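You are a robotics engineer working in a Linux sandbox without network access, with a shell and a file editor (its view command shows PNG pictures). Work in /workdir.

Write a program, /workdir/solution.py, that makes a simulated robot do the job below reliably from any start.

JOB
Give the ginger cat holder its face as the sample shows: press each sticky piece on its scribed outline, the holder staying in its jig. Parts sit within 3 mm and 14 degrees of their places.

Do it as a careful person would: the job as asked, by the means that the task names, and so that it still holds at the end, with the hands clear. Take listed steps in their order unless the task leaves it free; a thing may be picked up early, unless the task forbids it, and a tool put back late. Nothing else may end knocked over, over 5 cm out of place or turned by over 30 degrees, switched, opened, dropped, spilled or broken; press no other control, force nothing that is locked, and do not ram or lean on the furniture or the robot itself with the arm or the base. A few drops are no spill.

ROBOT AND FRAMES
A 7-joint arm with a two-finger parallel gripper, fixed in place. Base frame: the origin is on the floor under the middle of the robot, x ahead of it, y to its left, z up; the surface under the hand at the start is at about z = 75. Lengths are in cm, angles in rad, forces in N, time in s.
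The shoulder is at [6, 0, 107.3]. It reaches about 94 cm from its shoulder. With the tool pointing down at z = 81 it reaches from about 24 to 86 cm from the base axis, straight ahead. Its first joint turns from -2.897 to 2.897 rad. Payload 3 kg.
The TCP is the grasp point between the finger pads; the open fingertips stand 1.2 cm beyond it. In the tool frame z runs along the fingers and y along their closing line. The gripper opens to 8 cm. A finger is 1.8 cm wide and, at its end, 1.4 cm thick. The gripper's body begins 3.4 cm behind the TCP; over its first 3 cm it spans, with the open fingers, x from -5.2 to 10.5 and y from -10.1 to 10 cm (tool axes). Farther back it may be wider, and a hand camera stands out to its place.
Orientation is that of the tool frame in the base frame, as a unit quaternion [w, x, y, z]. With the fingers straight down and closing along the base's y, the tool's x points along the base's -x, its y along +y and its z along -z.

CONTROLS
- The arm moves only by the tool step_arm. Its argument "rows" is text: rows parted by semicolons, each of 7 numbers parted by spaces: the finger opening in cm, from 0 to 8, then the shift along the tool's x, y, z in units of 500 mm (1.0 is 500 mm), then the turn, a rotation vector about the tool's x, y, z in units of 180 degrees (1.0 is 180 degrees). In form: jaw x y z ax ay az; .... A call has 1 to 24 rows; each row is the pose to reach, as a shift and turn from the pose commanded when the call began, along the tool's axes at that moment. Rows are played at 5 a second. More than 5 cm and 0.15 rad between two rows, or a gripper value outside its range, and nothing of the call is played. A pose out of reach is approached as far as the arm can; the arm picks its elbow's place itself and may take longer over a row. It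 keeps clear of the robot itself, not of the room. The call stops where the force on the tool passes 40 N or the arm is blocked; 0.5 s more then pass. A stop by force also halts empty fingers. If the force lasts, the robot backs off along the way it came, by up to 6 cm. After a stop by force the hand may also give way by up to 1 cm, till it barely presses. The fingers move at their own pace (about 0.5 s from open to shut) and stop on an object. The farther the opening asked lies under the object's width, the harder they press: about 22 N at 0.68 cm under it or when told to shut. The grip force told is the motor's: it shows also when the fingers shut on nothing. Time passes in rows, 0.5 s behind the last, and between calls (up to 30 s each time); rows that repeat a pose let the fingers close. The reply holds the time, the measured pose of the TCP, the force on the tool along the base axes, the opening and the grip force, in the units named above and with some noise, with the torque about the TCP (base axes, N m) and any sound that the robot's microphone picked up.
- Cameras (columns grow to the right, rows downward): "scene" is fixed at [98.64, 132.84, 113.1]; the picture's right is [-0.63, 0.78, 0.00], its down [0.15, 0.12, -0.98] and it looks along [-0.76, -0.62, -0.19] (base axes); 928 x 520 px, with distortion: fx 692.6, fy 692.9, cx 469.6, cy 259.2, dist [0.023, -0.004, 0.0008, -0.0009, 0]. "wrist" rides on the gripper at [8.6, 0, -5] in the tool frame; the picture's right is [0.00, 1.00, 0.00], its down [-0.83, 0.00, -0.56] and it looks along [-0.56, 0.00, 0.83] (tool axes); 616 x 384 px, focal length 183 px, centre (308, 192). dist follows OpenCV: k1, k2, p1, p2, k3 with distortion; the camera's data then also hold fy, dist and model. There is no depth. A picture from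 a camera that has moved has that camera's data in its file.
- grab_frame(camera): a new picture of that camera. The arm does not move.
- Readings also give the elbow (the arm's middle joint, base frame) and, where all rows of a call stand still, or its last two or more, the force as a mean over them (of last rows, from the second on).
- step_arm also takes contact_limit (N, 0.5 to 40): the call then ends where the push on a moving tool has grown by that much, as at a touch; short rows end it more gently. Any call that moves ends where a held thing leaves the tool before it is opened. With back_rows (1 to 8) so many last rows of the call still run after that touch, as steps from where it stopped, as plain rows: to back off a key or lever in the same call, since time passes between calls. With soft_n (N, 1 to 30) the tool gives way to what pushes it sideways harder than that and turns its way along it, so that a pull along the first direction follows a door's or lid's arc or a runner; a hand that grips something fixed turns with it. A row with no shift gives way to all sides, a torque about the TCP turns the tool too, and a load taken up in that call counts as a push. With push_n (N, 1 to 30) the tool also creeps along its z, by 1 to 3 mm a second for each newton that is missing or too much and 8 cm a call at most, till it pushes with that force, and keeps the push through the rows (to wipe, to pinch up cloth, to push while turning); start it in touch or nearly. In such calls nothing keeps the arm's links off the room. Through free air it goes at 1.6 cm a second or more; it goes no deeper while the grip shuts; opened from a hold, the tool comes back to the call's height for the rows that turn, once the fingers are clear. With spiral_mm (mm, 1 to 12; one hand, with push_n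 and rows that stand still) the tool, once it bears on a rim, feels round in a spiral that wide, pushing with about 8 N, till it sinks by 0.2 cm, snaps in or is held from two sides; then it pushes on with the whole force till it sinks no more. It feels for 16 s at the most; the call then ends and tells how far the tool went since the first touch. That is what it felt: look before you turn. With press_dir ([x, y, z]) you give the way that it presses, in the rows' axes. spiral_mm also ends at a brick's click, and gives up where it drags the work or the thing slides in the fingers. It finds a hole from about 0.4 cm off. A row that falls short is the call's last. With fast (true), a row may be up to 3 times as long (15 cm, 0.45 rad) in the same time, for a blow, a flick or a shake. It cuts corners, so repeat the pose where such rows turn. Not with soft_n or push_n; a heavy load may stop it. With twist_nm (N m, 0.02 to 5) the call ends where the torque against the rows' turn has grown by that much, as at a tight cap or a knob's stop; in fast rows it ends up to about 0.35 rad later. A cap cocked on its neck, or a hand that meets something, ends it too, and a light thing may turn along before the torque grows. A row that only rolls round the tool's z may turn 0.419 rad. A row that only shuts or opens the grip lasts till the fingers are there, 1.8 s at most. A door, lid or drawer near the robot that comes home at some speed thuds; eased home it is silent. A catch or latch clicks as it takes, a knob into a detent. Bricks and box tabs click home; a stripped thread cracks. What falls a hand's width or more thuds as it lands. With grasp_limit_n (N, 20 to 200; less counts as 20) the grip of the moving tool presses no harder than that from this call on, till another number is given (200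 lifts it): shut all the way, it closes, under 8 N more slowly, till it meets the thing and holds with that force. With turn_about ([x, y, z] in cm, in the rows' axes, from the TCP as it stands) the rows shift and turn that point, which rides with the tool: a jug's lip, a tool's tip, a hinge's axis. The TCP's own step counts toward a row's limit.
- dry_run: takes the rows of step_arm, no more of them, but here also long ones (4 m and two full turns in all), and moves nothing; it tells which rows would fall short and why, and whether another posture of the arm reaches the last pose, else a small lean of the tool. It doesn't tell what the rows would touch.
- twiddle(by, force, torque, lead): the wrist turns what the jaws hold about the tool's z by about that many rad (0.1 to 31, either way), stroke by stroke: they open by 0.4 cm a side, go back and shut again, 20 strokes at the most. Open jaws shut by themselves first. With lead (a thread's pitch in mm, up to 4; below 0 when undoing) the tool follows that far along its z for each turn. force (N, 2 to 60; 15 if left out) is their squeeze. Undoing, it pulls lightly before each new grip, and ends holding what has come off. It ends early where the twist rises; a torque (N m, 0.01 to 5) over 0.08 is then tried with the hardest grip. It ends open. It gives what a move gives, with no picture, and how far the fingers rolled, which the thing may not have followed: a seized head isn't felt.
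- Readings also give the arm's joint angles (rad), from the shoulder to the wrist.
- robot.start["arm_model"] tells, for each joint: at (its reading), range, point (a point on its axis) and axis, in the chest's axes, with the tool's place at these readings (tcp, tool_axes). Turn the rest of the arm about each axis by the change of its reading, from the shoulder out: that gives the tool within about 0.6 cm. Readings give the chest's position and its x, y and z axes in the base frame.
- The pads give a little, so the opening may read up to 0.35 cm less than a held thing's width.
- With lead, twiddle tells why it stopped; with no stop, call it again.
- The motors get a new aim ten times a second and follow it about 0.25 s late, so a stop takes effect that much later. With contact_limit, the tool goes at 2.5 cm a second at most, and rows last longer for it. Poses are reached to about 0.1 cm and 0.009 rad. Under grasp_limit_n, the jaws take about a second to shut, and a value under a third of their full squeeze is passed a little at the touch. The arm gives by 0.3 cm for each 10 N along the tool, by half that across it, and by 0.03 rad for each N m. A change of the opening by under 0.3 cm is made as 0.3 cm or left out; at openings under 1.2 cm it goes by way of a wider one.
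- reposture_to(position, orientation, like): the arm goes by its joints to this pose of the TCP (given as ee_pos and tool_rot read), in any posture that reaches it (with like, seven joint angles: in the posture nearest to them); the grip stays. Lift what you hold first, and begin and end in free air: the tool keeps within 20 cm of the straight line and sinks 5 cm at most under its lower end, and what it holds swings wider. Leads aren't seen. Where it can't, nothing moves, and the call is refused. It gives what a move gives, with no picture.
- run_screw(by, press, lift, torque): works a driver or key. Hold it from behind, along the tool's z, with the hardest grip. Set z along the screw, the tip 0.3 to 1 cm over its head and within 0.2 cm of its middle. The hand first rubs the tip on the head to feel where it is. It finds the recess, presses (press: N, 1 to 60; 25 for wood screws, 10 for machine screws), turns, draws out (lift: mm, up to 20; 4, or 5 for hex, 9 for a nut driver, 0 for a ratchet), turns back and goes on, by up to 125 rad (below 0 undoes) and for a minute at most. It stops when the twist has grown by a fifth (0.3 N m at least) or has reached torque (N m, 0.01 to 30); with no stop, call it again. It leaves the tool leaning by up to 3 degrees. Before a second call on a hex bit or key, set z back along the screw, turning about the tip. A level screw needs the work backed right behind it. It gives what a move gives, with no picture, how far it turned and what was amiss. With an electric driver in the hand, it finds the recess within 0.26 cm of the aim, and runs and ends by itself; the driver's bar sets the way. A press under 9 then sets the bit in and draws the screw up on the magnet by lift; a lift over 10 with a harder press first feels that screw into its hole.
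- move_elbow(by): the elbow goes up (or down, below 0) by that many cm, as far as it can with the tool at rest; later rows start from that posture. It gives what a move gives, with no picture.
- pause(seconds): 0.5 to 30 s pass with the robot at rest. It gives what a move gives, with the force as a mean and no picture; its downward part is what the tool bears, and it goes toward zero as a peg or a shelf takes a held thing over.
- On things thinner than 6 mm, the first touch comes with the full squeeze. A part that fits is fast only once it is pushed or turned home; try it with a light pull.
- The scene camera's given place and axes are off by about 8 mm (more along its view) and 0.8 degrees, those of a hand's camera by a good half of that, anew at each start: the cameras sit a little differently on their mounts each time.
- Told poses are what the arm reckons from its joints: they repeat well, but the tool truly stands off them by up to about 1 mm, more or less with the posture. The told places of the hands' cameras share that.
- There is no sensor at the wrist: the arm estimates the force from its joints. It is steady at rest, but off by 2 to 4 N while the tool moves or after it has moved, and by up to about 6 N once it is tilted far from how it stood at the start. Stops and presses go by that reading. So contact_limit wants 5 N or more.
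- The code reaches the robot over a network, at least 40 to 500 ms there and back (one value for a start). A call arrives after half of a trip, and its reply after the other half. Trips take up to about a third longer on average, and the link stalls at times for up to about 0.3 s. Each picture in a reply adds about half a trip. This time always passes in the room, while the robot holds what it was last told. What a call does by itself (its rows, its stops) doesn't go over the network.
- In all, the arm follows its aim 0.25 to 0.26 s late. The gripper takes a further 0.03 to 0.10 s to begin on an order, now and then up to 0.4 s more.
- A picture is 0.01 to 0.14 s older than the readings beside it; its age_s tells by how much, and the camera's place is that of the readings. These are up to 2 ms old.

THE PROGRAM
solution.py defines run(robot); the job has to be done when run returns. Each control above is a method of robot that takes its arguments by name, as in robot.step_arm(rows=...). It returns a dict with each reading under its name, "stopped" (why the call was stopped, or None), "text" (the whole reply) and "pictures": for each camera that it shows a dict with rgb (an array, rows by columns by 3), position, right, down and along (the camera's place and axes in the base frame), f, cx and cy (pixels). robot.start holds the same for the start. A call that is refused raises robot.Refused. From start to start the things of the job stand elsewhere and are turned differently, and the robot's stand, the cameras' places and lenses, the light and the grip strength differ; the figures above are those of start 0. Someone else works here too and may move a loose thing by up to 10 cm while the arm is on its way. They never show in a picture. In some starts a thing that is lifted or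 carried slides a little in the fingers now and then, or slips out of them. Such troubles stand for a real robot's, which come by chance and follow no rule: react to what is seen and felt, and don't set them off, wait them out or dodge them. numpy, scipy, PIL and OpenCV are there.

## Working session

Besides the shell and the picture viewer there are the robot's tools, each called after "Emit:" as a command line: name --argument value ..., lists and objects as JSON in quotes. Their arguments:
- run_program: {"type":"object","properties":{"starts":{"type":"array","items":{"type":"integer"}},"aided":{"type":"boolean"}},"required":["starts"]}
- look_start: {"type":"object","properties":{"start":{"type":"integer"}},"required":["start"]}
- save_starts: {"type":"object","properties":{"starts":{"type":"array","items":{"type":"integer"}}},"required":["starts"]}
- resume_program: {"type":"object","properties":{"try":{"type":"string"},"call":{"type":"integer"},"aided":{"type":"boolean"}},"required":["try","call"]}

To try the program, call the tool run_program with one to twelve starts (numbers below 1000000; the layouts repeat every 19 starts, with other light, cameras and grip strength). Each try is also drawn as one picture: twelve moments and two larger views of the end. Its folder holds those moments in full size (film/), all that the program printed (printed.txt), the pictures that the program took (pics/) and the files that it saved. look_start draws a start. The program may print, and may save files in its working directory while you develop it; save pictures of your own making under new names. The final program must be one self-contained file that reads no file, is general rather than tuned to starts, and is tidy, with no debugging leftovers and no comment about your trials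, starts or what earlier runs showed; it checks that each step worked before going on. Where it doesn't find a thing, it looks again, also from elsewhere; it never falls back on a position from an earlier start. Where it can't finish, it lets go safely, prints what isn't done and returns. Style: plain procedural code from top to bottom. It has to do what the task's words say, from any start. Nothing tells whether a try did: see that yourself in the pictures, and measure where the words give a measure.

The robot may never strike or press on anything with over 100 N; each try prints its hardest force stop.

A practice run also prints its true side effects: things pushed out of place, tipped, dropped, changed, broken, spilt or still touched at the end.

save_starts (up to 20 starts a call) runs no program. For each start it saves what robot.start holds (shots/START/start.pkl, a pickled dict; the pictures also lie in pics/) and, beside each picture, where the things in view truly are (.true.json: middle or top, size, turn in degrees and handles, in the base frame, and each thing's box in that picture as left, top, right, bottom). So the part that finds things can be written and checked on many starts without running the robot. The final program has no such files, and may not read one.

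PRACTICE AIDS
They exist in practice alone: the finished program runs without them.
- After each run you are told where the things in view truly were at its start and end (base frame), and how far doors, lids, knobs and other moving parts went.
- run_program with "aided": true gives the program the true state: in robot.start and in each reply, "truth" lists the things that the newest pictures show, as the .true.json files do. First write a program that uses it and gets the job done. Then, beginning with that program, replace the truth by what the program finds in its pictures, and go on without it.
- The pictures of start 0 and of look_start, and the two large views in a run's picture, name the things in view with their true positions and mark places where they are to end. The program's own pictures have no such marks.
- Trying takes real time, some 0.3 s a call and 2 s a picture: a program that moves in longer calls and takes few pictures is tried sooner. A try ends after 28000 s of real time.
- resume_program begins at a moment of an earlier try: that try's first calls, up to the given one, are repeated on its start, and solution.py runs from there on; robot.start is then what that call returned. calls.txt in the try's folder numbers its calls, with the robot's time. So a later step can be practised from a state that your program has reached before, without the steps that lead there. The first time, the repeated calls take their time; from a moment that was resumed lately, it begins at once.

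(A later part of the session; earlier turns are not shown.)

```bash
cd /workdir; ls; ls dev; wc -l main.py; sed -n 1,420p main.py
```

```text
chk.py
dev
main.py
mont.py
pics
rect.py
runs
shots
solution.py
start0
t1.py
tab.py
tab2.py
base.py
cal.py
col.py
crop.py
exp1.py
exp2.py
exp3.py
exp4.py
exp5.py
exp6.py
exp7.py
exp8.py
geo.py
lib.py
main_v1.py
mkset.py
mkstate.py
shapefit.py
show.py
survey.py
t10.py
t11.py
t2.py
t3.py
t4.py
t5.py
t6.py
t7.py
t8.py
t9.py
vis.py
wrap.py
724 main.py
"""Gives the ginger cat holder its face.

The hand camera is calibrated on the holder's scribed outlines. Each piece is then found, laid on
its outline, checked, pressed on with the shut fingertips and checked again.

Lengths are in cm. The holder's frame has its origin in the holder's middle, +y towards the ears;
the sample's easel stands on its -x side. A piece's pose is (x, y, z of its underside, yaw). A hand
pose is (x, y, z, yaw, lean): yaw points to the camera's side, lean tips the hand over to that side.
"""
from collections import namedtuple

import cv2
import numpy as np
from scipy.ndimage import uniform_filter1d
from scipy.optimize import least_squares, minimize
from scipy.spatial.transform import Rotation

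DEG = np.pi / 180
UP = np.array([0, 0, 1.0, 0, 0])
CAMERA = np.array([8.6, 0, -5.0])   # the hand camera in the tool frame
EDGE = np.array([0.88, 0, 1.22])    # the fingertips' edge on the camera's side
WRIST = np.array([0, 0, -22.0])
SHOULDER = np.array([6.0, 0])
REACH = 78.0                        # from the shoulder to the wrist, seen from above
TABLE = 75.0
JIG_HEIGHT = 1.2                    # the holder's top over the table, until it has been felt
POST_RISE = 0.2                     # the rest's posts over the holder's top
THICK = 0.3
PRESS_FORCE = 16.0
SILHOUETTE = np.array([(-5.2, -4.25), (5.2, -4.25), (5.2, 2.5), (4.55, 4.3), (1.75, 2.5),
                       (-1.75, 2.5), (-4.55, 4.3), (-5.2, 2.5)])

# corners and radius: its face; period: the turn after which it looks alike; hue: log r/g, log b/g;
# width and middle: across the grip; hold: the opening asked; sink: fingertips under its underside.
Kind = namedtuple('Kind', 'corners radius period hue width middle hold sink')
KINDS = {
    'ear': Kind([(-.766, -.4), (.766, -.4), (0, .8)], .095, 120 * DEG, (.38, .05), 1.39, .2, 1.1, .04),
    'nose': Kind([(-.395, .197), (0, -.394), (.395, .197)], .21, 120 * DEG, (.42, -.1), 1.01, -.1, .7, 0),
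    'eye': Kind([(0, 0)], .65, 5 * DEG, (-.22, -.55), 1.3, 0, 1.0, 0),
    'whisker': Kind([(-1.17, 0), (1.17, 0)], .225, 180 * DEG, None, .45, 0, 0, -.05),
}

# The outlines, in an order that leaves room for the fingers. The hand's yaw and lean keep it off the
# easel and the other pieces; ahead is how far the fingertips' edge lies past the piece's middle.
Slot = namedtuple('Slot', 'name kind x y turn yaw lean ahead')
FACE = [
    Slot('left ear', 'ear', -3.9, 2.59, 14 * DEG, 14 * DEG, 20 * DEG, .35),
    Slot('right ear', 'ear', 3.9, 2.59, -14 * DEG, -14 * DEG, 0, .88),
    Slot('nose', 'nose', 0, -1.28, 0, 0, 0, .88),
    Slot('left eye', 'eye', -1.8, .69, 0, -15 * DEG, 0, .88),
    Slot('right eye', 'eye', 1.8, .69, 0, 15 * DEG, 0, .88),
    Slot('lower left whisker', 'whisker', -2.8, -2.815, 14 * DEG, 14 * DEG, 0, .88),
    Slot('lower right whisker', 'whisker', 2.8, -2.815, -14 * DEG, -14 * DEG, 0, .88),
    Slot('upper left whisker', 'whisker', -3, -1.115, -10 * DEG, -10 * DEG, 20 * DEG, -.7),
    Slot('upper right whisker', 'whisker', 3, -1.115, -170 * DEG, -170 * DEG, 0, -.7),
]

# Camera places in the holder's frame: x, y, height over the holder, the hand's yaw.
CALIBRATION_VIEWS = [(-2, 0, 16, -170 * DEG), (0, -4, 15, -90 * DEG), (6, -3, 13, -50 * DEG),
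                     (7, 4, 15, 40 * DEG), (4, 0, 11.5, 0)]
FACE_VIEW = (7.8, 0, 8.5, 0)
SEARCH_PLACES = [(15, 0), (15, 11), (15, -11), (3, 0), (27, 0), (2, -12), (2, 12)]


class Trouble(Exception):
    """The job can't be carried on."""


# ---------------------------------------------------------------- geometry

def rot2(angle):
    return np.array([[np.cos(angle), -np.sin(angle)], [np.sin(angle), np.cos(angle)]])


def wrap(angle, period=2 * np.pi):
    return (angle + period / 2) % period - period / 2


def ramp(value, zero, one):
    return np.clip((value - zero) / (one - zero), 0, 1)


def at_height(xy, z):
    return np.concatenate([xy, np.broadcast_to(z, xy.shape[:-1])[..., None]], -1)


def plane_grid(centre, z, half, step, yaw=0.0):
    ticks = np.arange(-round(half / step), round(half / step) + 1) * step
    return at_height(np.stack(np.meshgrid(ticks, ticks), -1) @ rot2(yaw).T + centre[:2], z)


def rim(kind, step=0.05):
    """Points round a piece's edge, and the outward normals there."""
    corners, radius = np.array(KINDS[kind].corners, float), KINDS[kind].radius
    headings = np.linspace(0, 2 * np.pi, 721) + 1e-3
    normals = np.c_[np.cos(headings), np.sin(headings)]
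    points = corners[(normals @ corners.T).argmax(1)] + radius * normals
    length = np.r_[0, np.cumsum(np.linalg.norm(np.diff(points, axis=0), axis=1))]
    even = np.arange(0, length[-1], step)
    return [np.column_stack([np.interp(even, length, v) for v in a.T]) for a in (points, normals)]


RIMS = {kind: rim(kind) for kind in KINDS}


def hand_axes(yaw, lean=0.0):
    return Rotation.from_euler('ZXY', [yaw, np.pi, -lean]).as_matrix()


def hand_with(point, tool_point, yaw, lean=0.0):
    """The hand pose that brings a point of the tool to a point in the room."""
    return np.array([*(point - hand_axes(yaw, lean) @ tool_point), yaw, lean])


def bearing(place):
    return np.arctan2(place[1] - SHOULDER[1], place[0] - SHOULDER[0])


def easy_yaw(hand):
    """The yaw in the middle of the wrist's range at this place."""
    return bearing(hand) + 225 * DEG


def within_reach(hand):
    """A hand pose, drawn in towards the shoulder if need be."""
    out = (hand[:3] + hand_axes(*hand[3:]) @ WRIST)[:2] - SHOULDER
    return hand - np.append(out * max(0, 1 - REACH / np.linalg.norm(out)), [0, 0, 0])


def from_holder(state, xy):
    return state['holder'][:2] + np.asarray(xy) @ rot2(state['holder'][2]).T


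def to_holder(state, xy):
    return (xy[:2] - state['holder'][:2]) @ rot2(state['holder'][2])


def place_of(state, slot):
    xy = from_holder(state, state['outlines'][FACE.index(slot)])
    return np.array([*xy, state['top'], state['holder'][2] + slot.turn])


def is_mounted(state, pose):
    return any(np.linalg.norm(pose[:2] - place_of(state, slot)[:2]) < .6 for slot in state['done'])


def over_holder(state, pose):
    return cv2.pointPolygonTest(np.float32(SILHOUETTE), tuple(map(float, to_holder(state, pose))), False) > 0


# ---------------------------------------------------------------- pictures

def project(pic, points):
    d = points - pic['position']
    z = np.maximum(d @ pic['along'], 1e-3)
    x, y = d @ pic['right'] / z, d @ pic['down'] / z
    if 'dist' in pic:
        k1, k2, p1, p2, k3 = pic['dist']
        r = np.minimum(x * x + y * y, 1.5)
        gain = 1 + k1 * r + k2 * r * r + k3 * r ** 3
        x, y = (x * gain + 2 * p1 * x * y + p2 * (r + 2 * x * x),
                y * gain + 2 * p2 * x * y + p1 * (r + 2 * y * y))
    return np.stack([pic['cx'] + pic['f'] * x, pic['cy'] + pic.get('fy', pic['f']) * y], -1)


def sample(pic, image, points):
    """An image's values at a two-dimensional array of points in the room."""
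    uv = np.clip(project(pic, points) - 0.5, -9, 4000).astype(np.float32)
    return cv2.remap(image, uv[..., 0], uv[..., 1], cv2.INTER_LINEAR)


def remounted(pic, mount):
    """The picture with its camera shifted and turned by the mount's error."""
    axes = np.column_stack([pic['right'], pic['down'], pic['along']])
    right, down, along = (axes @ Rotation.from_rotvec(mount[3:]).as_matrix()).T
    return dict(pic, position=pic['position'] + axes @ mount[:3], right=right, down=down, along=along)


def climb(score, steps):
    """The offsets from zero at which a score is highest."""
    simplex = np.vstack([np.zeros(len(steps)), np.diag(steps)])
    return minimize(lambda v: -score(v), simplex[0], method='Nelder-Mead',
                    options=dict(initial_simplex=simplex, xatol=1e-3, fatol=1e-3)).x


def peaks(score, count, apart):
    score = score.copy()
    for _ in range(count):
        row, column = np.unravel_index(score.argmax(), score.shape)
        yield score[row, column], (row, column)
        cv2.circle(score, (int(column), int(row)), apart, -9, -1)


# ---------------------------------------------------------------- seeing the holder

def ginger(rgb):
    r, g, b = np.moveaxis(rgb.astype(np.float32) + 4, -1, 0)
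    return ramp(b / r, .45, .32) * ramp(g / r, .72, .62) * ramp(g / r, .25, .33) * ramp(r, 35, 60)


def ginger_spots(pic, z):
    grid = plane_grid(np.zeros(2), z, 88, 0.4)
    score = cv2.blur(sample(pic, ginger(pic['rgb']), grid), (17, 17))
    return [grid[at][:2] for value, at in peaks(score, 3, 25) if value > 0.1]


def match_silhouette(pic, near, z, half):
    """The best match of the holder's shape: its score and its x, y and yaw."""
    step = 0.2
    grid = plane_grid(near, z, half, step)
    image = sample(pic, ginger(pic['rgb']), grid)
    matches = []
    for yaw in np.arange(0, 360, 4) * DEG:
        mask = np.zeros((81, 81), np.float32)
        cv2.fillPoly(mask, [np.int32((SILHOUETTE @ rot2(yaw).T / step + 40) * 16)], 1, shift=4)
        band = cv2.dilate(mask, cv2.getStructuringElement(cv2.MORPH_ELLIPSE, (13, 13))) - mask
        score, at = next(peaks(cv2.filter2D(image, -1, mask / mask.sum() - band / band.sum()), 1, 1))
        matches.append((score, np.array([*grid[at][:2], yaw])))
    return max(matches, key=lambda match: match[0])


def marks(pic):
    """Thin dark lines on ginger ground, and that ground."""
    smooth = cv2.GaussianBlur(pic['rgb'], (0, 0), .6)
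    closed = cv2.morphologyEx(smooth, cv2.MORPH_CLOSE, np.ones((5, 5), np.uint8))
    depth = np.log(closed[..., 0] + np.float32(8)) - np.log(smooth[..., 0] + np.float32(8))
    ground = cv2.erode(ginger(closed), np.ones((3, 3), np.uint8))
    return np.minimum(depth, .2) * ground, ground


def find_outline(pic, dark, kind, near, z, yaw, reach):
    """The pixel at which the middle of a scribed outline shows."""
    step, half = .03, 56
    points, normals = RIMS[kind]
    stencil = np.zeros((2 * half + 1, 2 * half + 1), np.float32)
    cv2.polylines(stencil, [np.int32(((points - .05 * normals) / step + half) * 16)], True, 1, shift=4)
    stencil = cv2.GaussianBlur(stencil, (0, 0), 1.8) - cv2.GaussianBlur(stencil, (0, 0), 4.4)
    image = sample(pic, dark, plane_grid(near, z, half * step + reach, step, yaw))
    score = cv2.matchTemplate(image, stencil, cv2.TM_CCORR)
    score = cv2.resize(score, None, fx=5, fy=5, interpolation=cv2.INTER_CUBIC)
    shift = (np.array(cv2.minMaxLoc(score)[3]) - (len(score) - 1) / 2) * step / 5
    return project(pic, at_height(near + rot2(yaw) @ shift, z))


def calibrate(state, pics):
    """Fits the camera's mount, the outlines and the holder's pose to views of the bare holder."""
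    top, nominal = state['top'], np.array([(slot.x, slot.y) for slot in FACE])
    pics = [pic['raw'] for pic in pics]
    darks = [marks(pic)[0] for pic in pics]
    poses = [match_silhouette(pic, state['holder'], top, 10)[1] for pic in pics]
    guesses = [nominal @ rot2(pose[2]).T + pose[:2] for pose in poses]
    mount, outlines, yaw = np.zeros(6), guesses[-1], poses[-1][2]
    for reach in (.55, .3, .15):
        seen = np.array([[find_outline(remounted(pic, mount), dark, slot.kind, xy, top, yaw + slot.turn, reach)
                          for slot, xy in zip(FACE, guess)] for pic, dark, guess in zip(pics, darks, guesses)])

        def misses(v):
            points = at_height(v[6:].reshape(-1, 2), top)
            pixels = np.array([project(remounted(pic, v[:6]), points) for pic in pics])
            return np.r_[(pixels - seen).ravel(), .6 * v[:3], 30 * v[3:6]]

        fit = least_squares(misses, np.r_[mount, outlines.ravel()], loss='soft_l1', f_scale=.4)
        mount, outlines = fit.x[:6], fit.x[6:].reshape(-1, 2)
        guesses = [outlines] * len(pics)
        yaw = np.angle(np.vdot((nominal - nominal.mean(0)) @ [1, 1j], outlines @ [1, 1j]))
    centre = outlines.mean(0) - rot2(yaw) @ nominal.mean(0)
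    if np.abs(fit.fun[:-6]).reshape(len(pics), -1).mean(1).max() > 0.6:
        return False
    grid = plane_grid(centre, top, 5.2, .04, yaw)
    pattern = np.median([sample(remounted(pic, mount), dark, grid) for pic, dark in zip(pics, darks)], 0)
    state.update(mount=mount, holder=np.array([*centre, yaw]), outlines=(outlines - centre) @ rot2(yaw),
                 pattern=pattern - cv2.GaussianBlur(pattern, (0, 0), 6))
    return True


def track_holder(state, pic):
    """Updates the holder's pose from its stitches and outlines; tells whether they were found."""
    step, top, pattern = .04, state['top'], state['pattern']
    dark, ground = marks(pic)
    tries = []
    for yaw in state['holder'][2] + np.arange(-3, 4, 1.5) * DEG:
        image = sample(pic, dark, plane_grid(state['holder'], top, 6, step, yaw))
        score = cv2.matchTemplate(image, pattern, cv2.TM_CCORR)
        _, value, _, at = cv2.minMaxLoc(score)
        tries.append((value, np.array([*(state['holder'][:2] + rot2(yaw) @ (np.array(at) - len(score) // 2) * step), yaw])))
    pose = max(tries, key=lambda t: t[0])[1]
    strong = pattern > .3 * pattern.max()
    points = plane_grid(np.zeros(2), top, 5.2, step)[strong][None, :, :2]

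    def agreement(v):
        x, y, yaw = pose + v
        return sample(pic, dark, at_height(points @ rot2(yaw).T + [x, y], top))[0] @ pattern[strong]

    pose = pose + climb(agreement, [.03, .03, .01])
    grid = plane_grid(pose, top, 5.2, step, pose[2])
    visible = sample(pic, ground, grid) > .5
    if visible.mean() < .12 or not np.corrcoef(sample(pic, dark, grid)[visible], pattern[visible])[0, 1] > .4:
        return False
    state['holder'] = pose
    return True


# ---------------------------------------------------------------- seeing the pieces

def likeness(pic, kind):
    """An image that is higher by about 1 on pieces of a kind than beside them."""
    if kind not in pic:
        r, g, b = np.moveaxis(np.log(cv2.GaussianBlur(pic['rgb'].astype(np.float32), (0, 0), .6) + 8), -1, 0)
        u, v = r - g, b - g
        if KINDS[kind].hue is None:
            pic[kind] = 2 * g - 2 * ramp(v, -.24, .1) - 3 * ramp(v, -.35, -.8) - 3 * np.maximum(abs(u - .03) - .08, 0)
        else:
            hue_u, hue_v = KINDS[kind].hue
            pic[kind] = ramp(hue_u * u + hue_v * v - abs(hue_u * v - hue_v * u), 0, hue_u ** 2 + hue_v ** 2)
    return pic[kind]


def rim_contrast(pic, kind, pose, width, on_top=False):
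    """The step in likeness at each point round the edge that a piece in this pose would show."""
    points, normals = (a @ rot2(pose[3]).T for a in RIMS[kind])
    points = points + pose[:2]
    far_side = np.sum((pic['position'][:2] - points) * normals, 1) < 0
    pairs = np.array([at_height(points - width * normals, pose[2] + THICK * (far_side | on_top)),
                      at_height(points + width * normals, pose[2] + THICK * far_side)])
    inside, outside = sample(pic, likeness(pic, kind), pairs)
    return (np.minimum(inside, np.median(inside)) if on_top else inside) - outside


def clearness(pic, kind, pose):
    """How well the weakest parts of a piece's edge show, from about 0 to 1."""
    contrast = uniform_filter1d(np.minimum(rim_contrast(pic, kind, pose, .2, True), 1), 5, mode='wrap')
    return np.sort(contrast)[:len(contrast) // 16].mean()


def spot_pieces(pic, kind, near, z, half, count):
    """Rough poses of what looks like a piece lying at about this height, the best first."""
    step, pad = .1, 18
    grid = plane_grid(near, z + THICK / 2, half + pad * step, step)
    image = cv2.GaussianBlur(sample(pic, likeness(pic, kind), grid), (0, 0), .6)
    size = len(image) - 2 * pad
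    points, normals = (a[np.linspace(0, len(a), 14, endpoint=False).astype(int)] for a in RIMS[kind])
    turns = np.arange(0, KINDS[kind].period - 1e-6, 7.5 * DEG)
    scores = []
    for turn in turns:
        inner, outer = (np.int32(np.round((points + w * normals) @ rot2(turn).T / step)) + pad for w in (-.17, .22))
        contrast = np.minimum([image[j:j + size, i:i + size] - image[l:l + size, k:k + size]
                               for (i, j), (k, l) in zip(inner, outer)], 1)
        scores.append((contrast.mean(0) + contrast.min(0)) / 2)
    best = np.argmax(scores, 0)
    return [np.array([*grid[row + pad, column + pad, :2], z, turns[best[row, column]]])
            for value, (row, column) in peaks(np.max(scores, 0), count, 10) if value > .15]


def fit_piece(pics, kind, pose):
    """Refines a pose; with two views its height as well."""
    free = np.eye(4)[[True, True, len(pics) > 1, kind != 'eye']]
    for width in (.14, .07):
        def contrast(v):
            return sum(np.minimum(rim_contrast(pic, kind, pose + v @ free, width), 3).mean() for pic in pics)

        pose = pose + climb(contrast, [.7 * width] * len(free)) @ free
    return pose


def piece_near(pic, kind, near, half):
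    """The piece nearest to an expected pose, with the yaw that is nearest to that pose's; or None."""
    found = []
    for pose in spot_pieces(pic, kind, near, near[2], half, 3):
        pose[3] = near[3] + wrap(pose[3] - near[3], KINDS[kind].period)
        pose = fit_piece([pic], kind, pose)
        if clearness(pic, kind, pose) > .33:
            found.append(pose)
    return min(found, key=lambda pose: np.linalg.norm(pose[:2] - near[:2]), default=None)


def pieces_in(state, pics, kind, near, half):
    """The loose pieces that show in both of two views, the clearest first."""
    found = []
    for rough in spot_pieces(pics[0], kind, near, state['top'], half, 20):
        if is_mounted(state, rough) or to_holder(state, rough)[0] < -7:
            continue
        ray = np.append(rough[:3] + [0, 0, THICK / 2] - pics[0]['position'], 0)
        along_ray = [rough + ray * rise / ray[2] for rise in np.arange(-1.6, .7, .1)]
        pose = fit_piece(pics, kind, max(along_ray, key=lambda pose: clearness(pics[1], kind, pose)))
        clear = [clearness(pic, kind, pose) for pic in pics]
        if min(clear) > .25 and sum(clear) > .7 and -1.5 < pose[2] - state['top'] < .9:
            if all(np.linalg.norm(pose[:2] - other[:2]) > .8 for _, other in found):
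                found.append((sum(clear), pose))
    return [pose for _, pose in sorted(found, key=lambda entry: -entry[0])]


# ---------------------------------------------------------------- moving the arm

def note(state, reply):
    w, x, y, z = reply['tool_rot']
    axes = Rotation.from_quat([x, y, z, w]).as_matrix()
    hand = np.array([*reply['ee_pos'], np.arctan2(axes[1, 0], axes[0, 0]), np.arcsin(-axes[2, 0])])
    state.update(hand=hand, axes=axes, gap=reply['finger_gap'], stopped=reply.get('stopped'),
                 force=np.array(reply.get('mean force', reply['force'])))


def move(robot, state, *goals, jaw=None, step=3.5, rest=1, **options):
    """Goes through hand poses; tells whether it got there without a stop."""
    if jaw is not None:
        state['jaw'] = jaw
    poses = [np.array(pose) for pose in (state['hand'], *goals)]
    for pose in poses:
        pose[3] = easy_yaw(pose) + wrap(pose[3] - easy_yaw(pose))
    path = []
    for start, end in zip(poses, poses[1:]):
        rows = max(1, np.linalg.norm((end - start)[:3]) / step, np.linalg.norm((end - start)[3:]) / .135)
        path += list(np.linspace(start, end, int(np.ceil(rows)) + 1)[1:])
    path += [poses[-1]] * rest
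    for first in range(0, len(path), 24):
        rows = []
        for pose in path[first:first + 24]:
            shift = state['axes'].T @ (pose[:3] - state['hand'][:3])
            turn = Rotation.from_matrix(state['axes'].T @ hand_axes(*pose[3:])).as_rotvec()
            rows.append(' '.join('%.6f' % v for v in (state['jaw'], *shift / 50, *turn / np.pi)))
        reply = robot.step_arm(rows=';'.join(rows), **options)
```

```bash
cd /workdir; sed -n 420,1100p main.py
```

```text
        reply = robot.step_arm(rows=';'.join(rows), **options)
        note(state, reply)
        if reply['stopped'] or np.linalg.norm(state['hand'][:3] - pose[:3]) > 1.5:
            return False
    return True


def travel(robot, state, *goals, **options):
    """A move through free air, as far as the arm reaches."""
    held = holding(state)
    move(robot, state, *goals, **options)
    if state['stopped'] and held and not holding(state):
        move(robot, state, goals[-1])
    if state['stopped']:
        raise Trouble('the arm was stopped on its way')


def set_jaw(robot, state, opening):
    move(robot, state, jaw=opening, rest=2)


def holding(state):
    return state['jaw'] + .1 < state['gap'] < 2


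def raised(hand, z):
    return np.array([hand[0], hand[1], max(hand[2], z), hand[3], hand[4]])


def look(robot, state):
    """A picture of the hand camera, placed in the frame of the arm's readings."""
    pic = dict(robot.grab_frame(camera='wrist')['pictures']['wrist'])
    state['offsets'].append(pic['position'] - state['hand'][:3] - state['axes'] @ CAMERA)
    pic['position'] = pic['position'] - np.median(state['offsets'], 0)
    return dict(remounted(pic, state['mount']), raw=pic)


def look_from(robot, state, x, y, height, yaw, lean=0.0):
    """Looks from a place in the holder's frame; far moves pass high over the easel."""
    camera = at_height(from_holder(state, (x, y)), state['top'] + height)
    goal = within_reach(hand_with(camera, CAMERA, state['holder'][2] + yaw, lean))
    clear = state['top'] + 6.5
    way = [pose for pose in (state['hand'], goal) if pose[2] < clear]
    travel(robot, state, *[raised(pose, clear) for pose in way], goal, jaw=None if holding(state) else 8)
    return look(robot, state)


# ---------------------------------------------------------------- the job

def find_holder(robot, state):
    """Finds the holder roughly: in the scene camera, then from above."""
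    for swing in (0, -50 * DEG, 50 * DEG):
        scene = robot.grab_frame(camera='scene')['pictures']['scene']
        for spot in ginger_spots(scene, state['top']):
            xy = spot - rot2(bearing(spot)) @ [8, 0]
            goal = within_reach(np.array([*xy, state['top'] + 24, bearing(spot) + np.pi + swing, 0]))
            if move(robot, state, raised(state['hand'], goal[2]), goal):
                score, pose = match_silhouette(look(robot, state), spot, state['top'], 24)
                if score > .65:
                    state['holder'] = pose
                    return
    raise Trouble('the ginger holder was not found')


def learn_holder(robot, state):
    """Calibrates the hand camera on the holder and feels the holder's height."""
    for _ in range(3):
        find_holder(robot, state)
        pics = [look_from(robot, state, *view) for view in CALIBRATION_VIEWS]
        if not calibrate(state, pics):
            continue
        pic = look_from(robot, state, *FACE_VIEW)
        if not track_holder(state, pic):
            continue
        pics.append(pic)
        touch = hand_with(at_height(from_holder(state, (.9, 0)), state['top']), EDGE, state['holder'][2])
        set_jaw(robot, state, 0)
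        if move(robot, state, touch + .3 * UP, step=.4, contact_limit=6):
            if move(robot, state, touch - .6 * UP, step=.05, contact_limit=5):
                continue
        state['top'] = state['hand'][2] - EDGE[2]
        travel(robot, state, state['hand'] + 2 * UP)
        if calibrate(state, pics):
            return
    raise Trouble('the outlines on the holder could not be measured')


def view_face(robot, state):
    """A close picture of the holder, which is looked for anew if it has been moved."""
    for _ in range(3):
        pic = look_from(robot, state, *FACE_VIEW)
        if track_holder(state, pic):
            return pic
        relocate_holder(robot, state)
    raise Trouble('the holder was lost from view')


def relocate_holder(robot, state):
    for view in ((0, -6, 22, -90 * DEG), (6, 0, 22, 0)):
        score, pose = match_silhouette(look_from(robot, state, *view), state['holder'], state['top'], 20)
        if score > .5:
            state['holder'] = pose
            return
    find_holder(robot, state)


def search_pieces(robot, state, x, y, half=19):
    """The loose pieces of each kind round a place in the holder's frame."""
    pics = [look_from(robot, state, max(x, 3) + dx, y - 2, 17, -90 * DEG, -15 * DEG) for dx in (-3, 3)]
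    return {kind: pieces_in(state, pics, kind, from_holder(state, (x, y)), half) for kind in KINDS}


def measure_piece(robot, state, slot, pose):
    """The exact pose of a piece that was seen from afar; None if it is not there."""
    kind = KINDS[slot.kind]
    if over_holder(state, pose):
        upright = state['holder'][2] + slot.turn
        pose[2:] = state['top'], upright + wrap(pose[3] - upright, kind.period)
        return piece_near(view_face(robot, state), slot.kind, pose, 1)
    if pose[2] > state['top'] - .15:
        pose[2] = state['top'] + POST_RISE
    liked = {'whisker': easy_yaw(pose), 'eye': state['rest yaw']}.get(slot.kind, state['holder'][2])
    pose[3] = liked + wrap(pose[3] - liked, kind.period)
    above = hand_with(at_height(pose[:2], state['top'] + 9.5), CAMERA - [1.5, 0, 0], pose[3] + slot.yaw - slot.turn)
    if to_holder(state, above)[0] < 3:
        above[2] += 2.5
    travel(robot, state, raised(state['hand'], state['top'] + 3), above, jaw=kind.width + 1)
    return piece_near(look(robot, state), slot.kind, pose, 1.5)


def next_piece(robot, state, slot):
    """The pose of a loose piece for this slot, measured just now; None if the search finds none."""
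    for place in (None, *SEARCH_PLACES):
        if place:
            state['loose'] = search_pieces(robot, state, *place)
        choices = state['loose'][slot.kind]
        while choices:
            rough = choices.pop(0)
            if sum(np.linalg.norm(rough[:2] - xy) < .7 for xy in state['missed']) > 1:
                continue
            piece = measure_piece(robot, state, slot, rough)
            if piece is not None and not is_mounted(state, piece):
                if slot.kind in ('ear', 'nose'):
                    state['rest yaw'] = piece[3]
                return piece
    return None


def grip_pose(slot, piece, ahead, sink):
    """The hand pose with the fingertips' edge so far past a piece's middle and under its underside."""
    yaw = piece[3] + slot.yaw - slot.turn
    xy = piece[:2] + rot2(piece[3]) @ [0, KINDS[slot.kind].middle] + rot2(yaw) @ [ahead, 0]
    return hand_with(at_height(xy, piece[2] - sink), EDGE, yaw, slot.lean)


def pick(robot, state, slot, piece):
    """Grips a piece. Gives where the fingertips' edge lies on it, as ahead and sink; or None."""
    kind = KINDS[slot.kind]
    on_post = piece[2] > state['top'] + POST_RISE / 2
    opening = kind.width + (.7 if over_holder(state, piece) else 1)
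    goal = grip_pose(slot, piece, slot.ahead, kind.sink + .06 * (slot.lean > 0) if on_post else 0)
    ready = goal + (max(piece[2], state['top']) + 1 - piece[2]) * UP
    travel(robot, state, raised(ready, min(state['hand'][2], ready[2] + 1.5)), ready, jaw=opening, step=2.5)
    if on_post:
        arrived = move(robot, state, goal, step=.35, contact_limit=6)
        if arrived and np.abs(state['hand'] - goal)[:3].max() > .06:
            arrived = move(robot, state, goal, contact_limit=6)
    else:
        arrived = move(robot, state, goal + .4 * UP, step=.35, contact_limit=6)
        arrived = arrived and not move(robot, state, goal - .7 * UP, step=.06, contact_limit=5)
        if not over_holder(state, piece):
            piece = np.array([*piece[:2], piece[2] + state['hand'][2] - goal[2], piece[3]])
    if arrived:
        set_jaw(robot, state, kind.hold)
        if holding(state) and abs(state['gap'] - kind.width + .05) < .17:
            edge = state['hand'][:3] + state['axes'] @ EDGE
            return ((edge[:2] - piece[:2]) @ rot2(goal[3]))[0], piece[2] - edge[2]
        set_jaw(robot, state, opening)
    move(robot, state, raised(state['hand'], ready[2] + .5), step=1)
    return None


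def lay(robot, state, slot, ahead, sink):
    """Carries the held piece to its outline and lets it go there; tells whether it got that far."""
    for _ in range(3):
        low = grip_pose(slot, place_of(state, slot), ahead, min(sink, 0)) + .6 * UP
        near = np.linalg.norm(low[:2] - state['hand'][:2]) < 2.5
        carry = low[2] + (0 if near else 1.2)
        if move(robot, state, raised(state['hand'], carry), step=1, rest=0):
            move(robot, state, raised(low, carry), low, step=2.5)
        state['let go at'] = state['hand']
        if not holding(state):
            return False
        pic = look(robot, state)
        if not track_holder(state, pic):
            relocate_holder(robot, state)
            view_face(robot, state)
            continue
        goal = grip_pose(slot, place_of(state, slot), ahead, min(sink, -.02))
        if np.linalg.norm(goal[:2] - state['hand'][:2]) > .15:
            move(robot, state, goal + .5 * UP, step=.5)
        move(robot, state, goal, step=.15, contact_limit=5)
        set_jaw(robot, state, KINDS[slot.kind].width + .35)
        travel(robot, state, state['hand'] + 1.6 * UP, step=.6)
        return True
    raise Trouble('the holder was lost from view')


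def piece_on_slot(robot, state, slot):
    """The pose of the piece that lies on or close by a slot; or None."""
    pic = look(robot, state)
    piece = piece_near(pic, slot.kind, place_of(state, slot), .9) if track_holder(state, pic) else None
    if piece is None:
        pic = view_face(robot, state)
        piece = piece_near(pic, slot.kind, place_of(state, slot), .9)
    return piece


def sits_within(state, slot, piece, distance, angle):
    miss = piece - place_of(state, slot)
    return np.linalg.norm(miss[:2]) < distance and abs(wrap(miss[3])) < angle


def press(robot, state, slot, piece):
    """Presses a piece on with the shut fingertips; tells whether the force was reached."""
    yaw = state['holder'][2] + slot.yaw
    under = EDGE if slot.lean else EDGE * [0, 0, 1]
    touch = hand_with(at_height(piece[:2], state['top'] + THICK), under, yaw, slot.lean)
    travel(robot, state, raised(touch, state['hand'][2]), touch + .5 * UP, jaw=0, step=.6, rest=2)
    idle = state['force']
    move(robot, state, touch + .1 * UP, step=.2, rest=0)
    outward = np.append(rot2(bearing(touch))[:, 0], [0, 0, 0])
    push = .057 * PRESS_FORCE * (UP + .3 * outward)
    move(robot, state, touch, touch - push, step=.15, rest=7)
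    force = (state['force'] - idle)[2]
    state['pressed with'] = state['force'] - idle
    move(robot, state, state['hand'] + push, state['hand'] + push + 2.1 * UP, step=.5)
    return force > .7 * PRESS_FORCE


def mount_piece(robot, state, slot, piece=None):
    """Brings a piece onto a slot, sets it right if need be and presses it; tells whether it sits."""
    corrections = 0
    for _ in range(9):
        if piece is None:
            piece = next_piece(robot, state, slot)
            if piece is None:
                return False
        if over_holder(state, piece) and sits_within(state, slot, piece, .16 + .03 * corrections, 8 * DEG):
            pressed = press(robot, state, slot, piece)
            piece = piece_on_slot(robot, state, slot)
            if pressed and piece is not None and sits_within(state, slot, piece, .24, 10 * DEG):
                return True
            continue
        corrections = min(corrections + over_holder(state, piece), 3)
        grip = pick(robot, state, slot, piece)
        if grip is None:
            state['missed'].append(piece[:2])
            state['loose'][slot.kind].insert(0, piece)
            piece = None
            continue
        piece = piece_on_slot(robot, state, slot) if lay(robot, state, slot, *grip) else None
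        if piece is None:
            lost_at = to_holder(state, state['let go at'])
            state['loose'][slot.kind][:0] = sorted(search_pieces(robot, state, *lost_at, 6)[slot.kind],
                                                   key=lambda pose: pose[2])
    return False


def make_face(robot, state):
    """Mounts what is missing, then checks the whole face; goes round again for what is not right."""
    found = {}
    for _ in range(3):
        for slot in FACE:
            if slot not in state['done'] and mount_piece(robot, state, slot, found.pop(slot, None)):
                state['done'].append(slot)
        pic = view_face(robot, state)
        found = {slot: piece_near(pic, slot.kind, place_of(state, slot), .9) for slot in FACE}
        state['done'] = [slot for slot in state['done']
                         if found[slot] is not None and sits_within(state, slot, found[slot], .27, 12 * DEG)]
        if len(state['done']) == len(FACE):
            return


def withdraw(robot, state):
    """Sets down whatever is still held and lifts the hand clear."""
    if holding(state):
        move(robot, state, state['hand'] + (TABLE - state['hand'][2]) * UP, step=.3, contact_limit=6)
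        set_jaw(robot, state, state['gap'] + .5)
    move(robot, state, raised(state['hand'], state['top'] + 18), step=2)


def run(robot):
    state = {'jaw': 8.0, 'top': TABLE + JIG_HEIGHT, 'mount': np.zeros(6), 'offsets': [],
             'loose': {kind: [] for kind in KINDS}, 'missed': [], 'done': []}
    note(state, robot.start)
    try:
        learn_holder(robot, state)
        state['rest yaw'] = state['holder'][2]
        make_face(robot, state)
    except (Trouble, robot.Refused) as trouble:
        print('Stopped:', trouble)
    withdraw(robot, state)
    missing = [slot.name for slot in FACE if slot not in state['done']]
    print('Not done: ' + ', '.join(missing) if missing else 'All nine pieces are pressed on their outlines.')
```

```bash
cd /workdir; cat dev/t11.py; cat dev/wrap.py; cat dev/lib.py; cat dev/show.py; cat dev/mkstate.py
```

```text
from lib import *
import time
from scipy.optimize import least_squares
S=pickle.load(open('/tmp/set.pkl','rb'))
def silhouette(pic,kind,pose,far=None):
    points, normals = (a @ M.rot2(pose[3]).T for a in M.RIMS[kind]); points=points+pose[:2]
    if far is None: far=np.sum((pic['position'][:2] - points) * normals, 1) < 0
    z=pose[2]+M.THICK*far
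    uv=M.project(pic,M.at_height(points,z)); t=M.project(pic,M.at_height(points+.01*normals@M.rot2(np.pi/2),z))-uv
    n=t@M.rot2(np.pi/2); n/=np.linalg.norm(n,axis=1,keepdims=True)
    return uv,n,far
def pix(img,uv):
    uv=np.clip(uv-.5,-9,4000).astype(np.float32); return cv2.remap(img,uv[...,0],uv[...,1],cv2.INTER_LINEAR)
def fitA(pics,kind,pose): return M.fit_piece(pics,kind,pose)
def fitB(pics,kind,pose,reach=3.0):
    free = np.eye(4)[[True, True, len(pics) > 1, kind != 'eye']]
    steps=np.linspace(-reach,reach+1,15)
    for _ in range(4):
        E=[]
        for pic in pics:
            uv,n,far=silhouette(pic,kind,pose)
            prof=pix(M.likeness(pic,kind),uv[:,None]+n[:,None]*steps[:,None])
            fall=np.maximum(-np.diff(prof,axis=1),0)**2; w=fall.sum(1)+1e-6
            off=fall@((steps[1:]+steps[:-1])/2)/w
            E.append((pic,uv+n*off[:,None],n,far,np.minimum(np.sqrt(w/np.median(w)),1)))
        def res(v):
            return np.concatenate([w*(np.sum((silhouette(pic,kind,pose+v[1:]@free,far)[0]-e)*n,1)+v[0]) for pic,e,n,far,w in E])
        v=least_squares(res,np.zeros(len(free)+1),loss='soft_l1',f_scale=.4).x; pose=pose+v[1:]@free
    return pose
def fitC(pics,kind,pose):
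    free = np.eye(4)[[True, True, len(pics) > 1, kind != 'eye']]
    for w in (2,1):
        def sc(v):
            t=0
            for pic in pics:
                uv,n,_=silhouette(pic,kind,pose+v[1:]@free); a,b=pix(M.likeness(pic,kind),np.array([uv+n*(10*v[0]-w),uv+n*(10*v[0]+w)])); c=a-b
                t+=np.mean(c/np.sqrt(abs(c)+.3))
            return t
        pose=pose+M.climb(sc,[.05*w]*(len(free)+1))[1:]@free
    return pose
rng=np.random.default_rng(0)
if __name__=='__main__':
  for name in sys.argv[1:]:
    f=globals()['fit'+name]; R={}; t=time.time()
    for run,n,i,p,pl,hy,own in S:
        kind=M.FACE[i].kind; r=M.spot_pieces(p,kind,pl,pl[2],.9,1)
        if not r: continue
        r=r[0]; r[3]=pl[3]+M.wrap(r[3]-pl[3],M.KINDS[kind].period); q=f([p],kind,r)
        R.setdefault((run,i),[]).append((*((q-pl)[:2]@M.rot2(hy)),(q-pl)[3]*57,own,M.clearness(p,kind,q),n))
    print(name,'%.0f ms'%((time.time()-t)/len(S)*1e3))
    for kind in M.KINDS:
        d=np.vstack([np.array(v)-np.r_[np.median(v,0)[:3],0,0,0] for (run,i),v in R.items() if M.FACE[i].kind==kind and len(v)>3])
        g=d[d[:,4]>.33]; o=g[g[:,3]>0]
        print('  ',kind,len(d),len(g),'rms',g[:,:3].std(0),'p99',np.percentile(abs(g[:,:3]),99,axis=0),'own mean',o[:,:3].mean(0),'max',abs(o[:,:3]).max(0),'own unclear',(d[d[:,3]>0][:,4]<=.33).sum())
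    pickle.dump(R,open('/tmp/R%s.pkl'%name,'wb'))


# ---- development wrapper
import pickle as _pickle, time as _time
_T0 = _time.time(); _CAP = 900
np.set_printoptions(precision=2, suppress=True, linewidth=200)
_LOG = []; _S = {}; _T = []
class _Robot:
    def __init__(s, r): s.r = r; s.start = r.start; s.Refused = r.Refused; s.n = 0
    def __getattr__(s, name):
        def call(**k):
            s.n += 1
            if s.n > 700: raise RuntimeError('too many calls')
            if _time.time() - _T0 > _CAP: raise RuntimeError('real time cap')
            t0 = _time.time(); rep = getattr(s.r, name)(**k); wall = _time.time() - t0
            if wall > 12: _T.append('SLOW %d %.0f s' % (s.n, wall))
            st = _S.get('st', {})
            _LOG.append(dict(n=s.n, wall=wall, name=name, args=k, reply=rep, st={a: (b.copy() if hasattr(b, 'copy') else b) for a, b in st.items() if a in ('hand', 'axes', 'holder', 'mount', 'top', 'gap', 'jaw')}))
            if 'clock' in rep: _S['t'] = rep['clock']
            _S['n'] = s.n
            if rep.get('stopped') and 'as much as was asked' not in rep['stopped']: print('STOP', s.n, rep['stopped'][:60]); _T.append('STOP %d %s' % (s.n, rep['stopped'][:90]))
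            if 'sound' in rep.get('text', '').lower(): print('   SOUND', s.n, [l for l in rep['text'].split('\n') if 'sound' in l.lower()])
            return rep
        return call
def _rel(st, p):
    return None if p is None else np.r_[to_holder(st, p), p[2], wrap(p[3] - st['holder'][2]) / DEG]
def _trace(name, show):
    f = globals()[name]
    def g(*a, **k):
        r = f(*a, **k)
        t = show(r, *a)
        if t: _T.append('%3d %5.1f %s %s' % (_S.get('n', 0), _S.get('t', 0), name, t))
        return r
    globals()[name] = g
_note = note
def note(st, rep):
    _S['st'] = st; _note(st, rep)
def _miss(st, sl, p):
    if p is None: return 'None'
    e = p - place_of(st, sl)
    return '%s %.0f H%s' % (e[:2] @ rot2(st['holder'][2]), wrap(e[3]) / DEG, st['holder'] * [1, 1, 57.3])
_trace('calibrate', lambda r, st, p: '%s m%s H%s top %.2f dev %.2f' % (r, st['mount'] * [1, 1, 1, 57, 57, 57], st['holder'] * [1, 1, 57.3], st['top'], abs(st['outlines'] - [(f.x, f.y) for f in FACE]).max() if r else 0))
_trace('search_pieces', lambda r, ro, st, x, y, *h: ' '.join('%s:%s' % (k, ' '.join(str(_rel(st, p).round(1)[:3]) for p in v)) for k, v in r.items()))
_trace('measure_piece', lambda r, ro, st, sl, p: '%s %s' % (sl.name, _rel(st, r)))
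_trace('pick', lambda r, ro, st, sl, p: '%s gap %.2f' % (r and np.array(r), st['gap']))
_trace('lay', lambda r, *a: '' if r else 'LOST')
_trace('piece_on_slot', lambda r, ro, st, sl: _miss(st, sl, r))
_trace('press', lambda r, ro, st, *a: '%s %s' % (st.get('pressed with'), '' if r else 'WEAK'))
_trace('track_holder', lambda r, *a: '' if r else 'FAILED')
_run = run
def run(robot):
    try: (_experiment if '_experiment' in globals() else _run)(_Robot(robot))
    finally:
        st = _S['st']
        open('trace.txt', 'w').write('\n'.join(_T) + '\n')
        print('wall %.0f' % (_time.time() - _T0), {k: sum((' %s ' % k) in t for t in _T) for k in ('calibrate', 'search_pieces', 'measure_piece', 'pick', 'lay', 'press', 'track_holder')})
        _pickle.dump(dict(log=_LOG, start=robot.start, st={k: v for k, v in st.items() if k != 'done'}), open('log.pkl', 'wb'))
import sys,pickle,json,numpy as np,cv2
sys.path.insert(0,'/workdir')
import main as M
np.set_printoptions(precision=2,suppress=True,linewidth=200)
def load(run):
    D=pickle.load(open('/workdir/runs/%s/log.pkl'%run,'rb')); st=D['st']; off=np.median(st['offsets'],0)
    pics={}
    for e in D['log']:
        if e['name']=='grab_frame' and 'wrist' in e['reply']['pictures']:
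            p=dict(e['reply']['pictures']['wrist']); p['position']=p['position']-off
            pics[e['n']]=dict(M.remounted(p,st['mount']),raw=p,st=dict(st,**e['st']))
    return D,st,pics
import sys,pickle,numpy as np,cv2
run=sys.argv[1]; L=pickle.load(open('runs/%s/log.pkl'%run,'rb'))['log']
np.set_printoptions(precision=2,suppress=True,linewidth=200)
if sys.argv[2]=='t':
    for e in L:
        if int(sys.argv[3])<=e['n']<=int(sys.argv[4]):
            r=e['reply']; a={k:v for k,v in e['args'].items() if k!='rows'}
            print(e['n'],e['name'],len(e['args'].get('rows','').split(';')),a,r.get('clock'),r.get('ee_pos'),r.get('force'),r.get('finger_gap'),r.get('grasp_force'),(r.get('stopped') or '')[:90], r['text'].split('\n')[0][:200] if len(sys.argv)>5 else '')
else:
    crop=eval(sys.argv[3]); sc=float(sys.argv[4]); cols=int(sys.argv[5]); ims=[]
    for n in map(int,sys.argv[6:]):
        e=[e for e in L if e['n']>=n and e['name']=='grab_frame'][0]
        im=list(e['reply']['pictures'].values())[0]['rgb'][...,::-1]
        if crop: im=im[crop[1]:crop[3],crop[0]:crop[2]]
        im=cv2.resize(im,None,fx=sc,fy=sc,interpolation=cv2.INTER_CUBIC); cv2.putText(im,str(e['n']),(5,20),0,.7,(255,255,255),2); ims.append(im)
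    while len(ims)%cols: ims.append(ims[0]*0)
    cv2.imwrite('/tmp/a.png',np.vstack([np.hstack(ims[k:k+cols]) for k in range(0,len(ims),cols)]))
import sys,pickle,base64,zlib,numpy as np
run,n=sys.argv[1],int(sys.argv[2])
D=pickle.load(open('/workdir/runs/%s/log.pkl'%run,'rb')); st=dict(D['st'])
st.update([e for e in D['log'] if e['n']==n+1][0]['st']); st['pattern']=st['pattern'].astype(np.float32); st['loose']={k:[] for k in st['loose']}; st['missed']=[]
print('import base64,zlib\n_ST = _pickle.loads(zlib.decompress(base64.b64decode(%r)))'%base64.b64encode(zlib.compress(pickle.dumps(st))))
```

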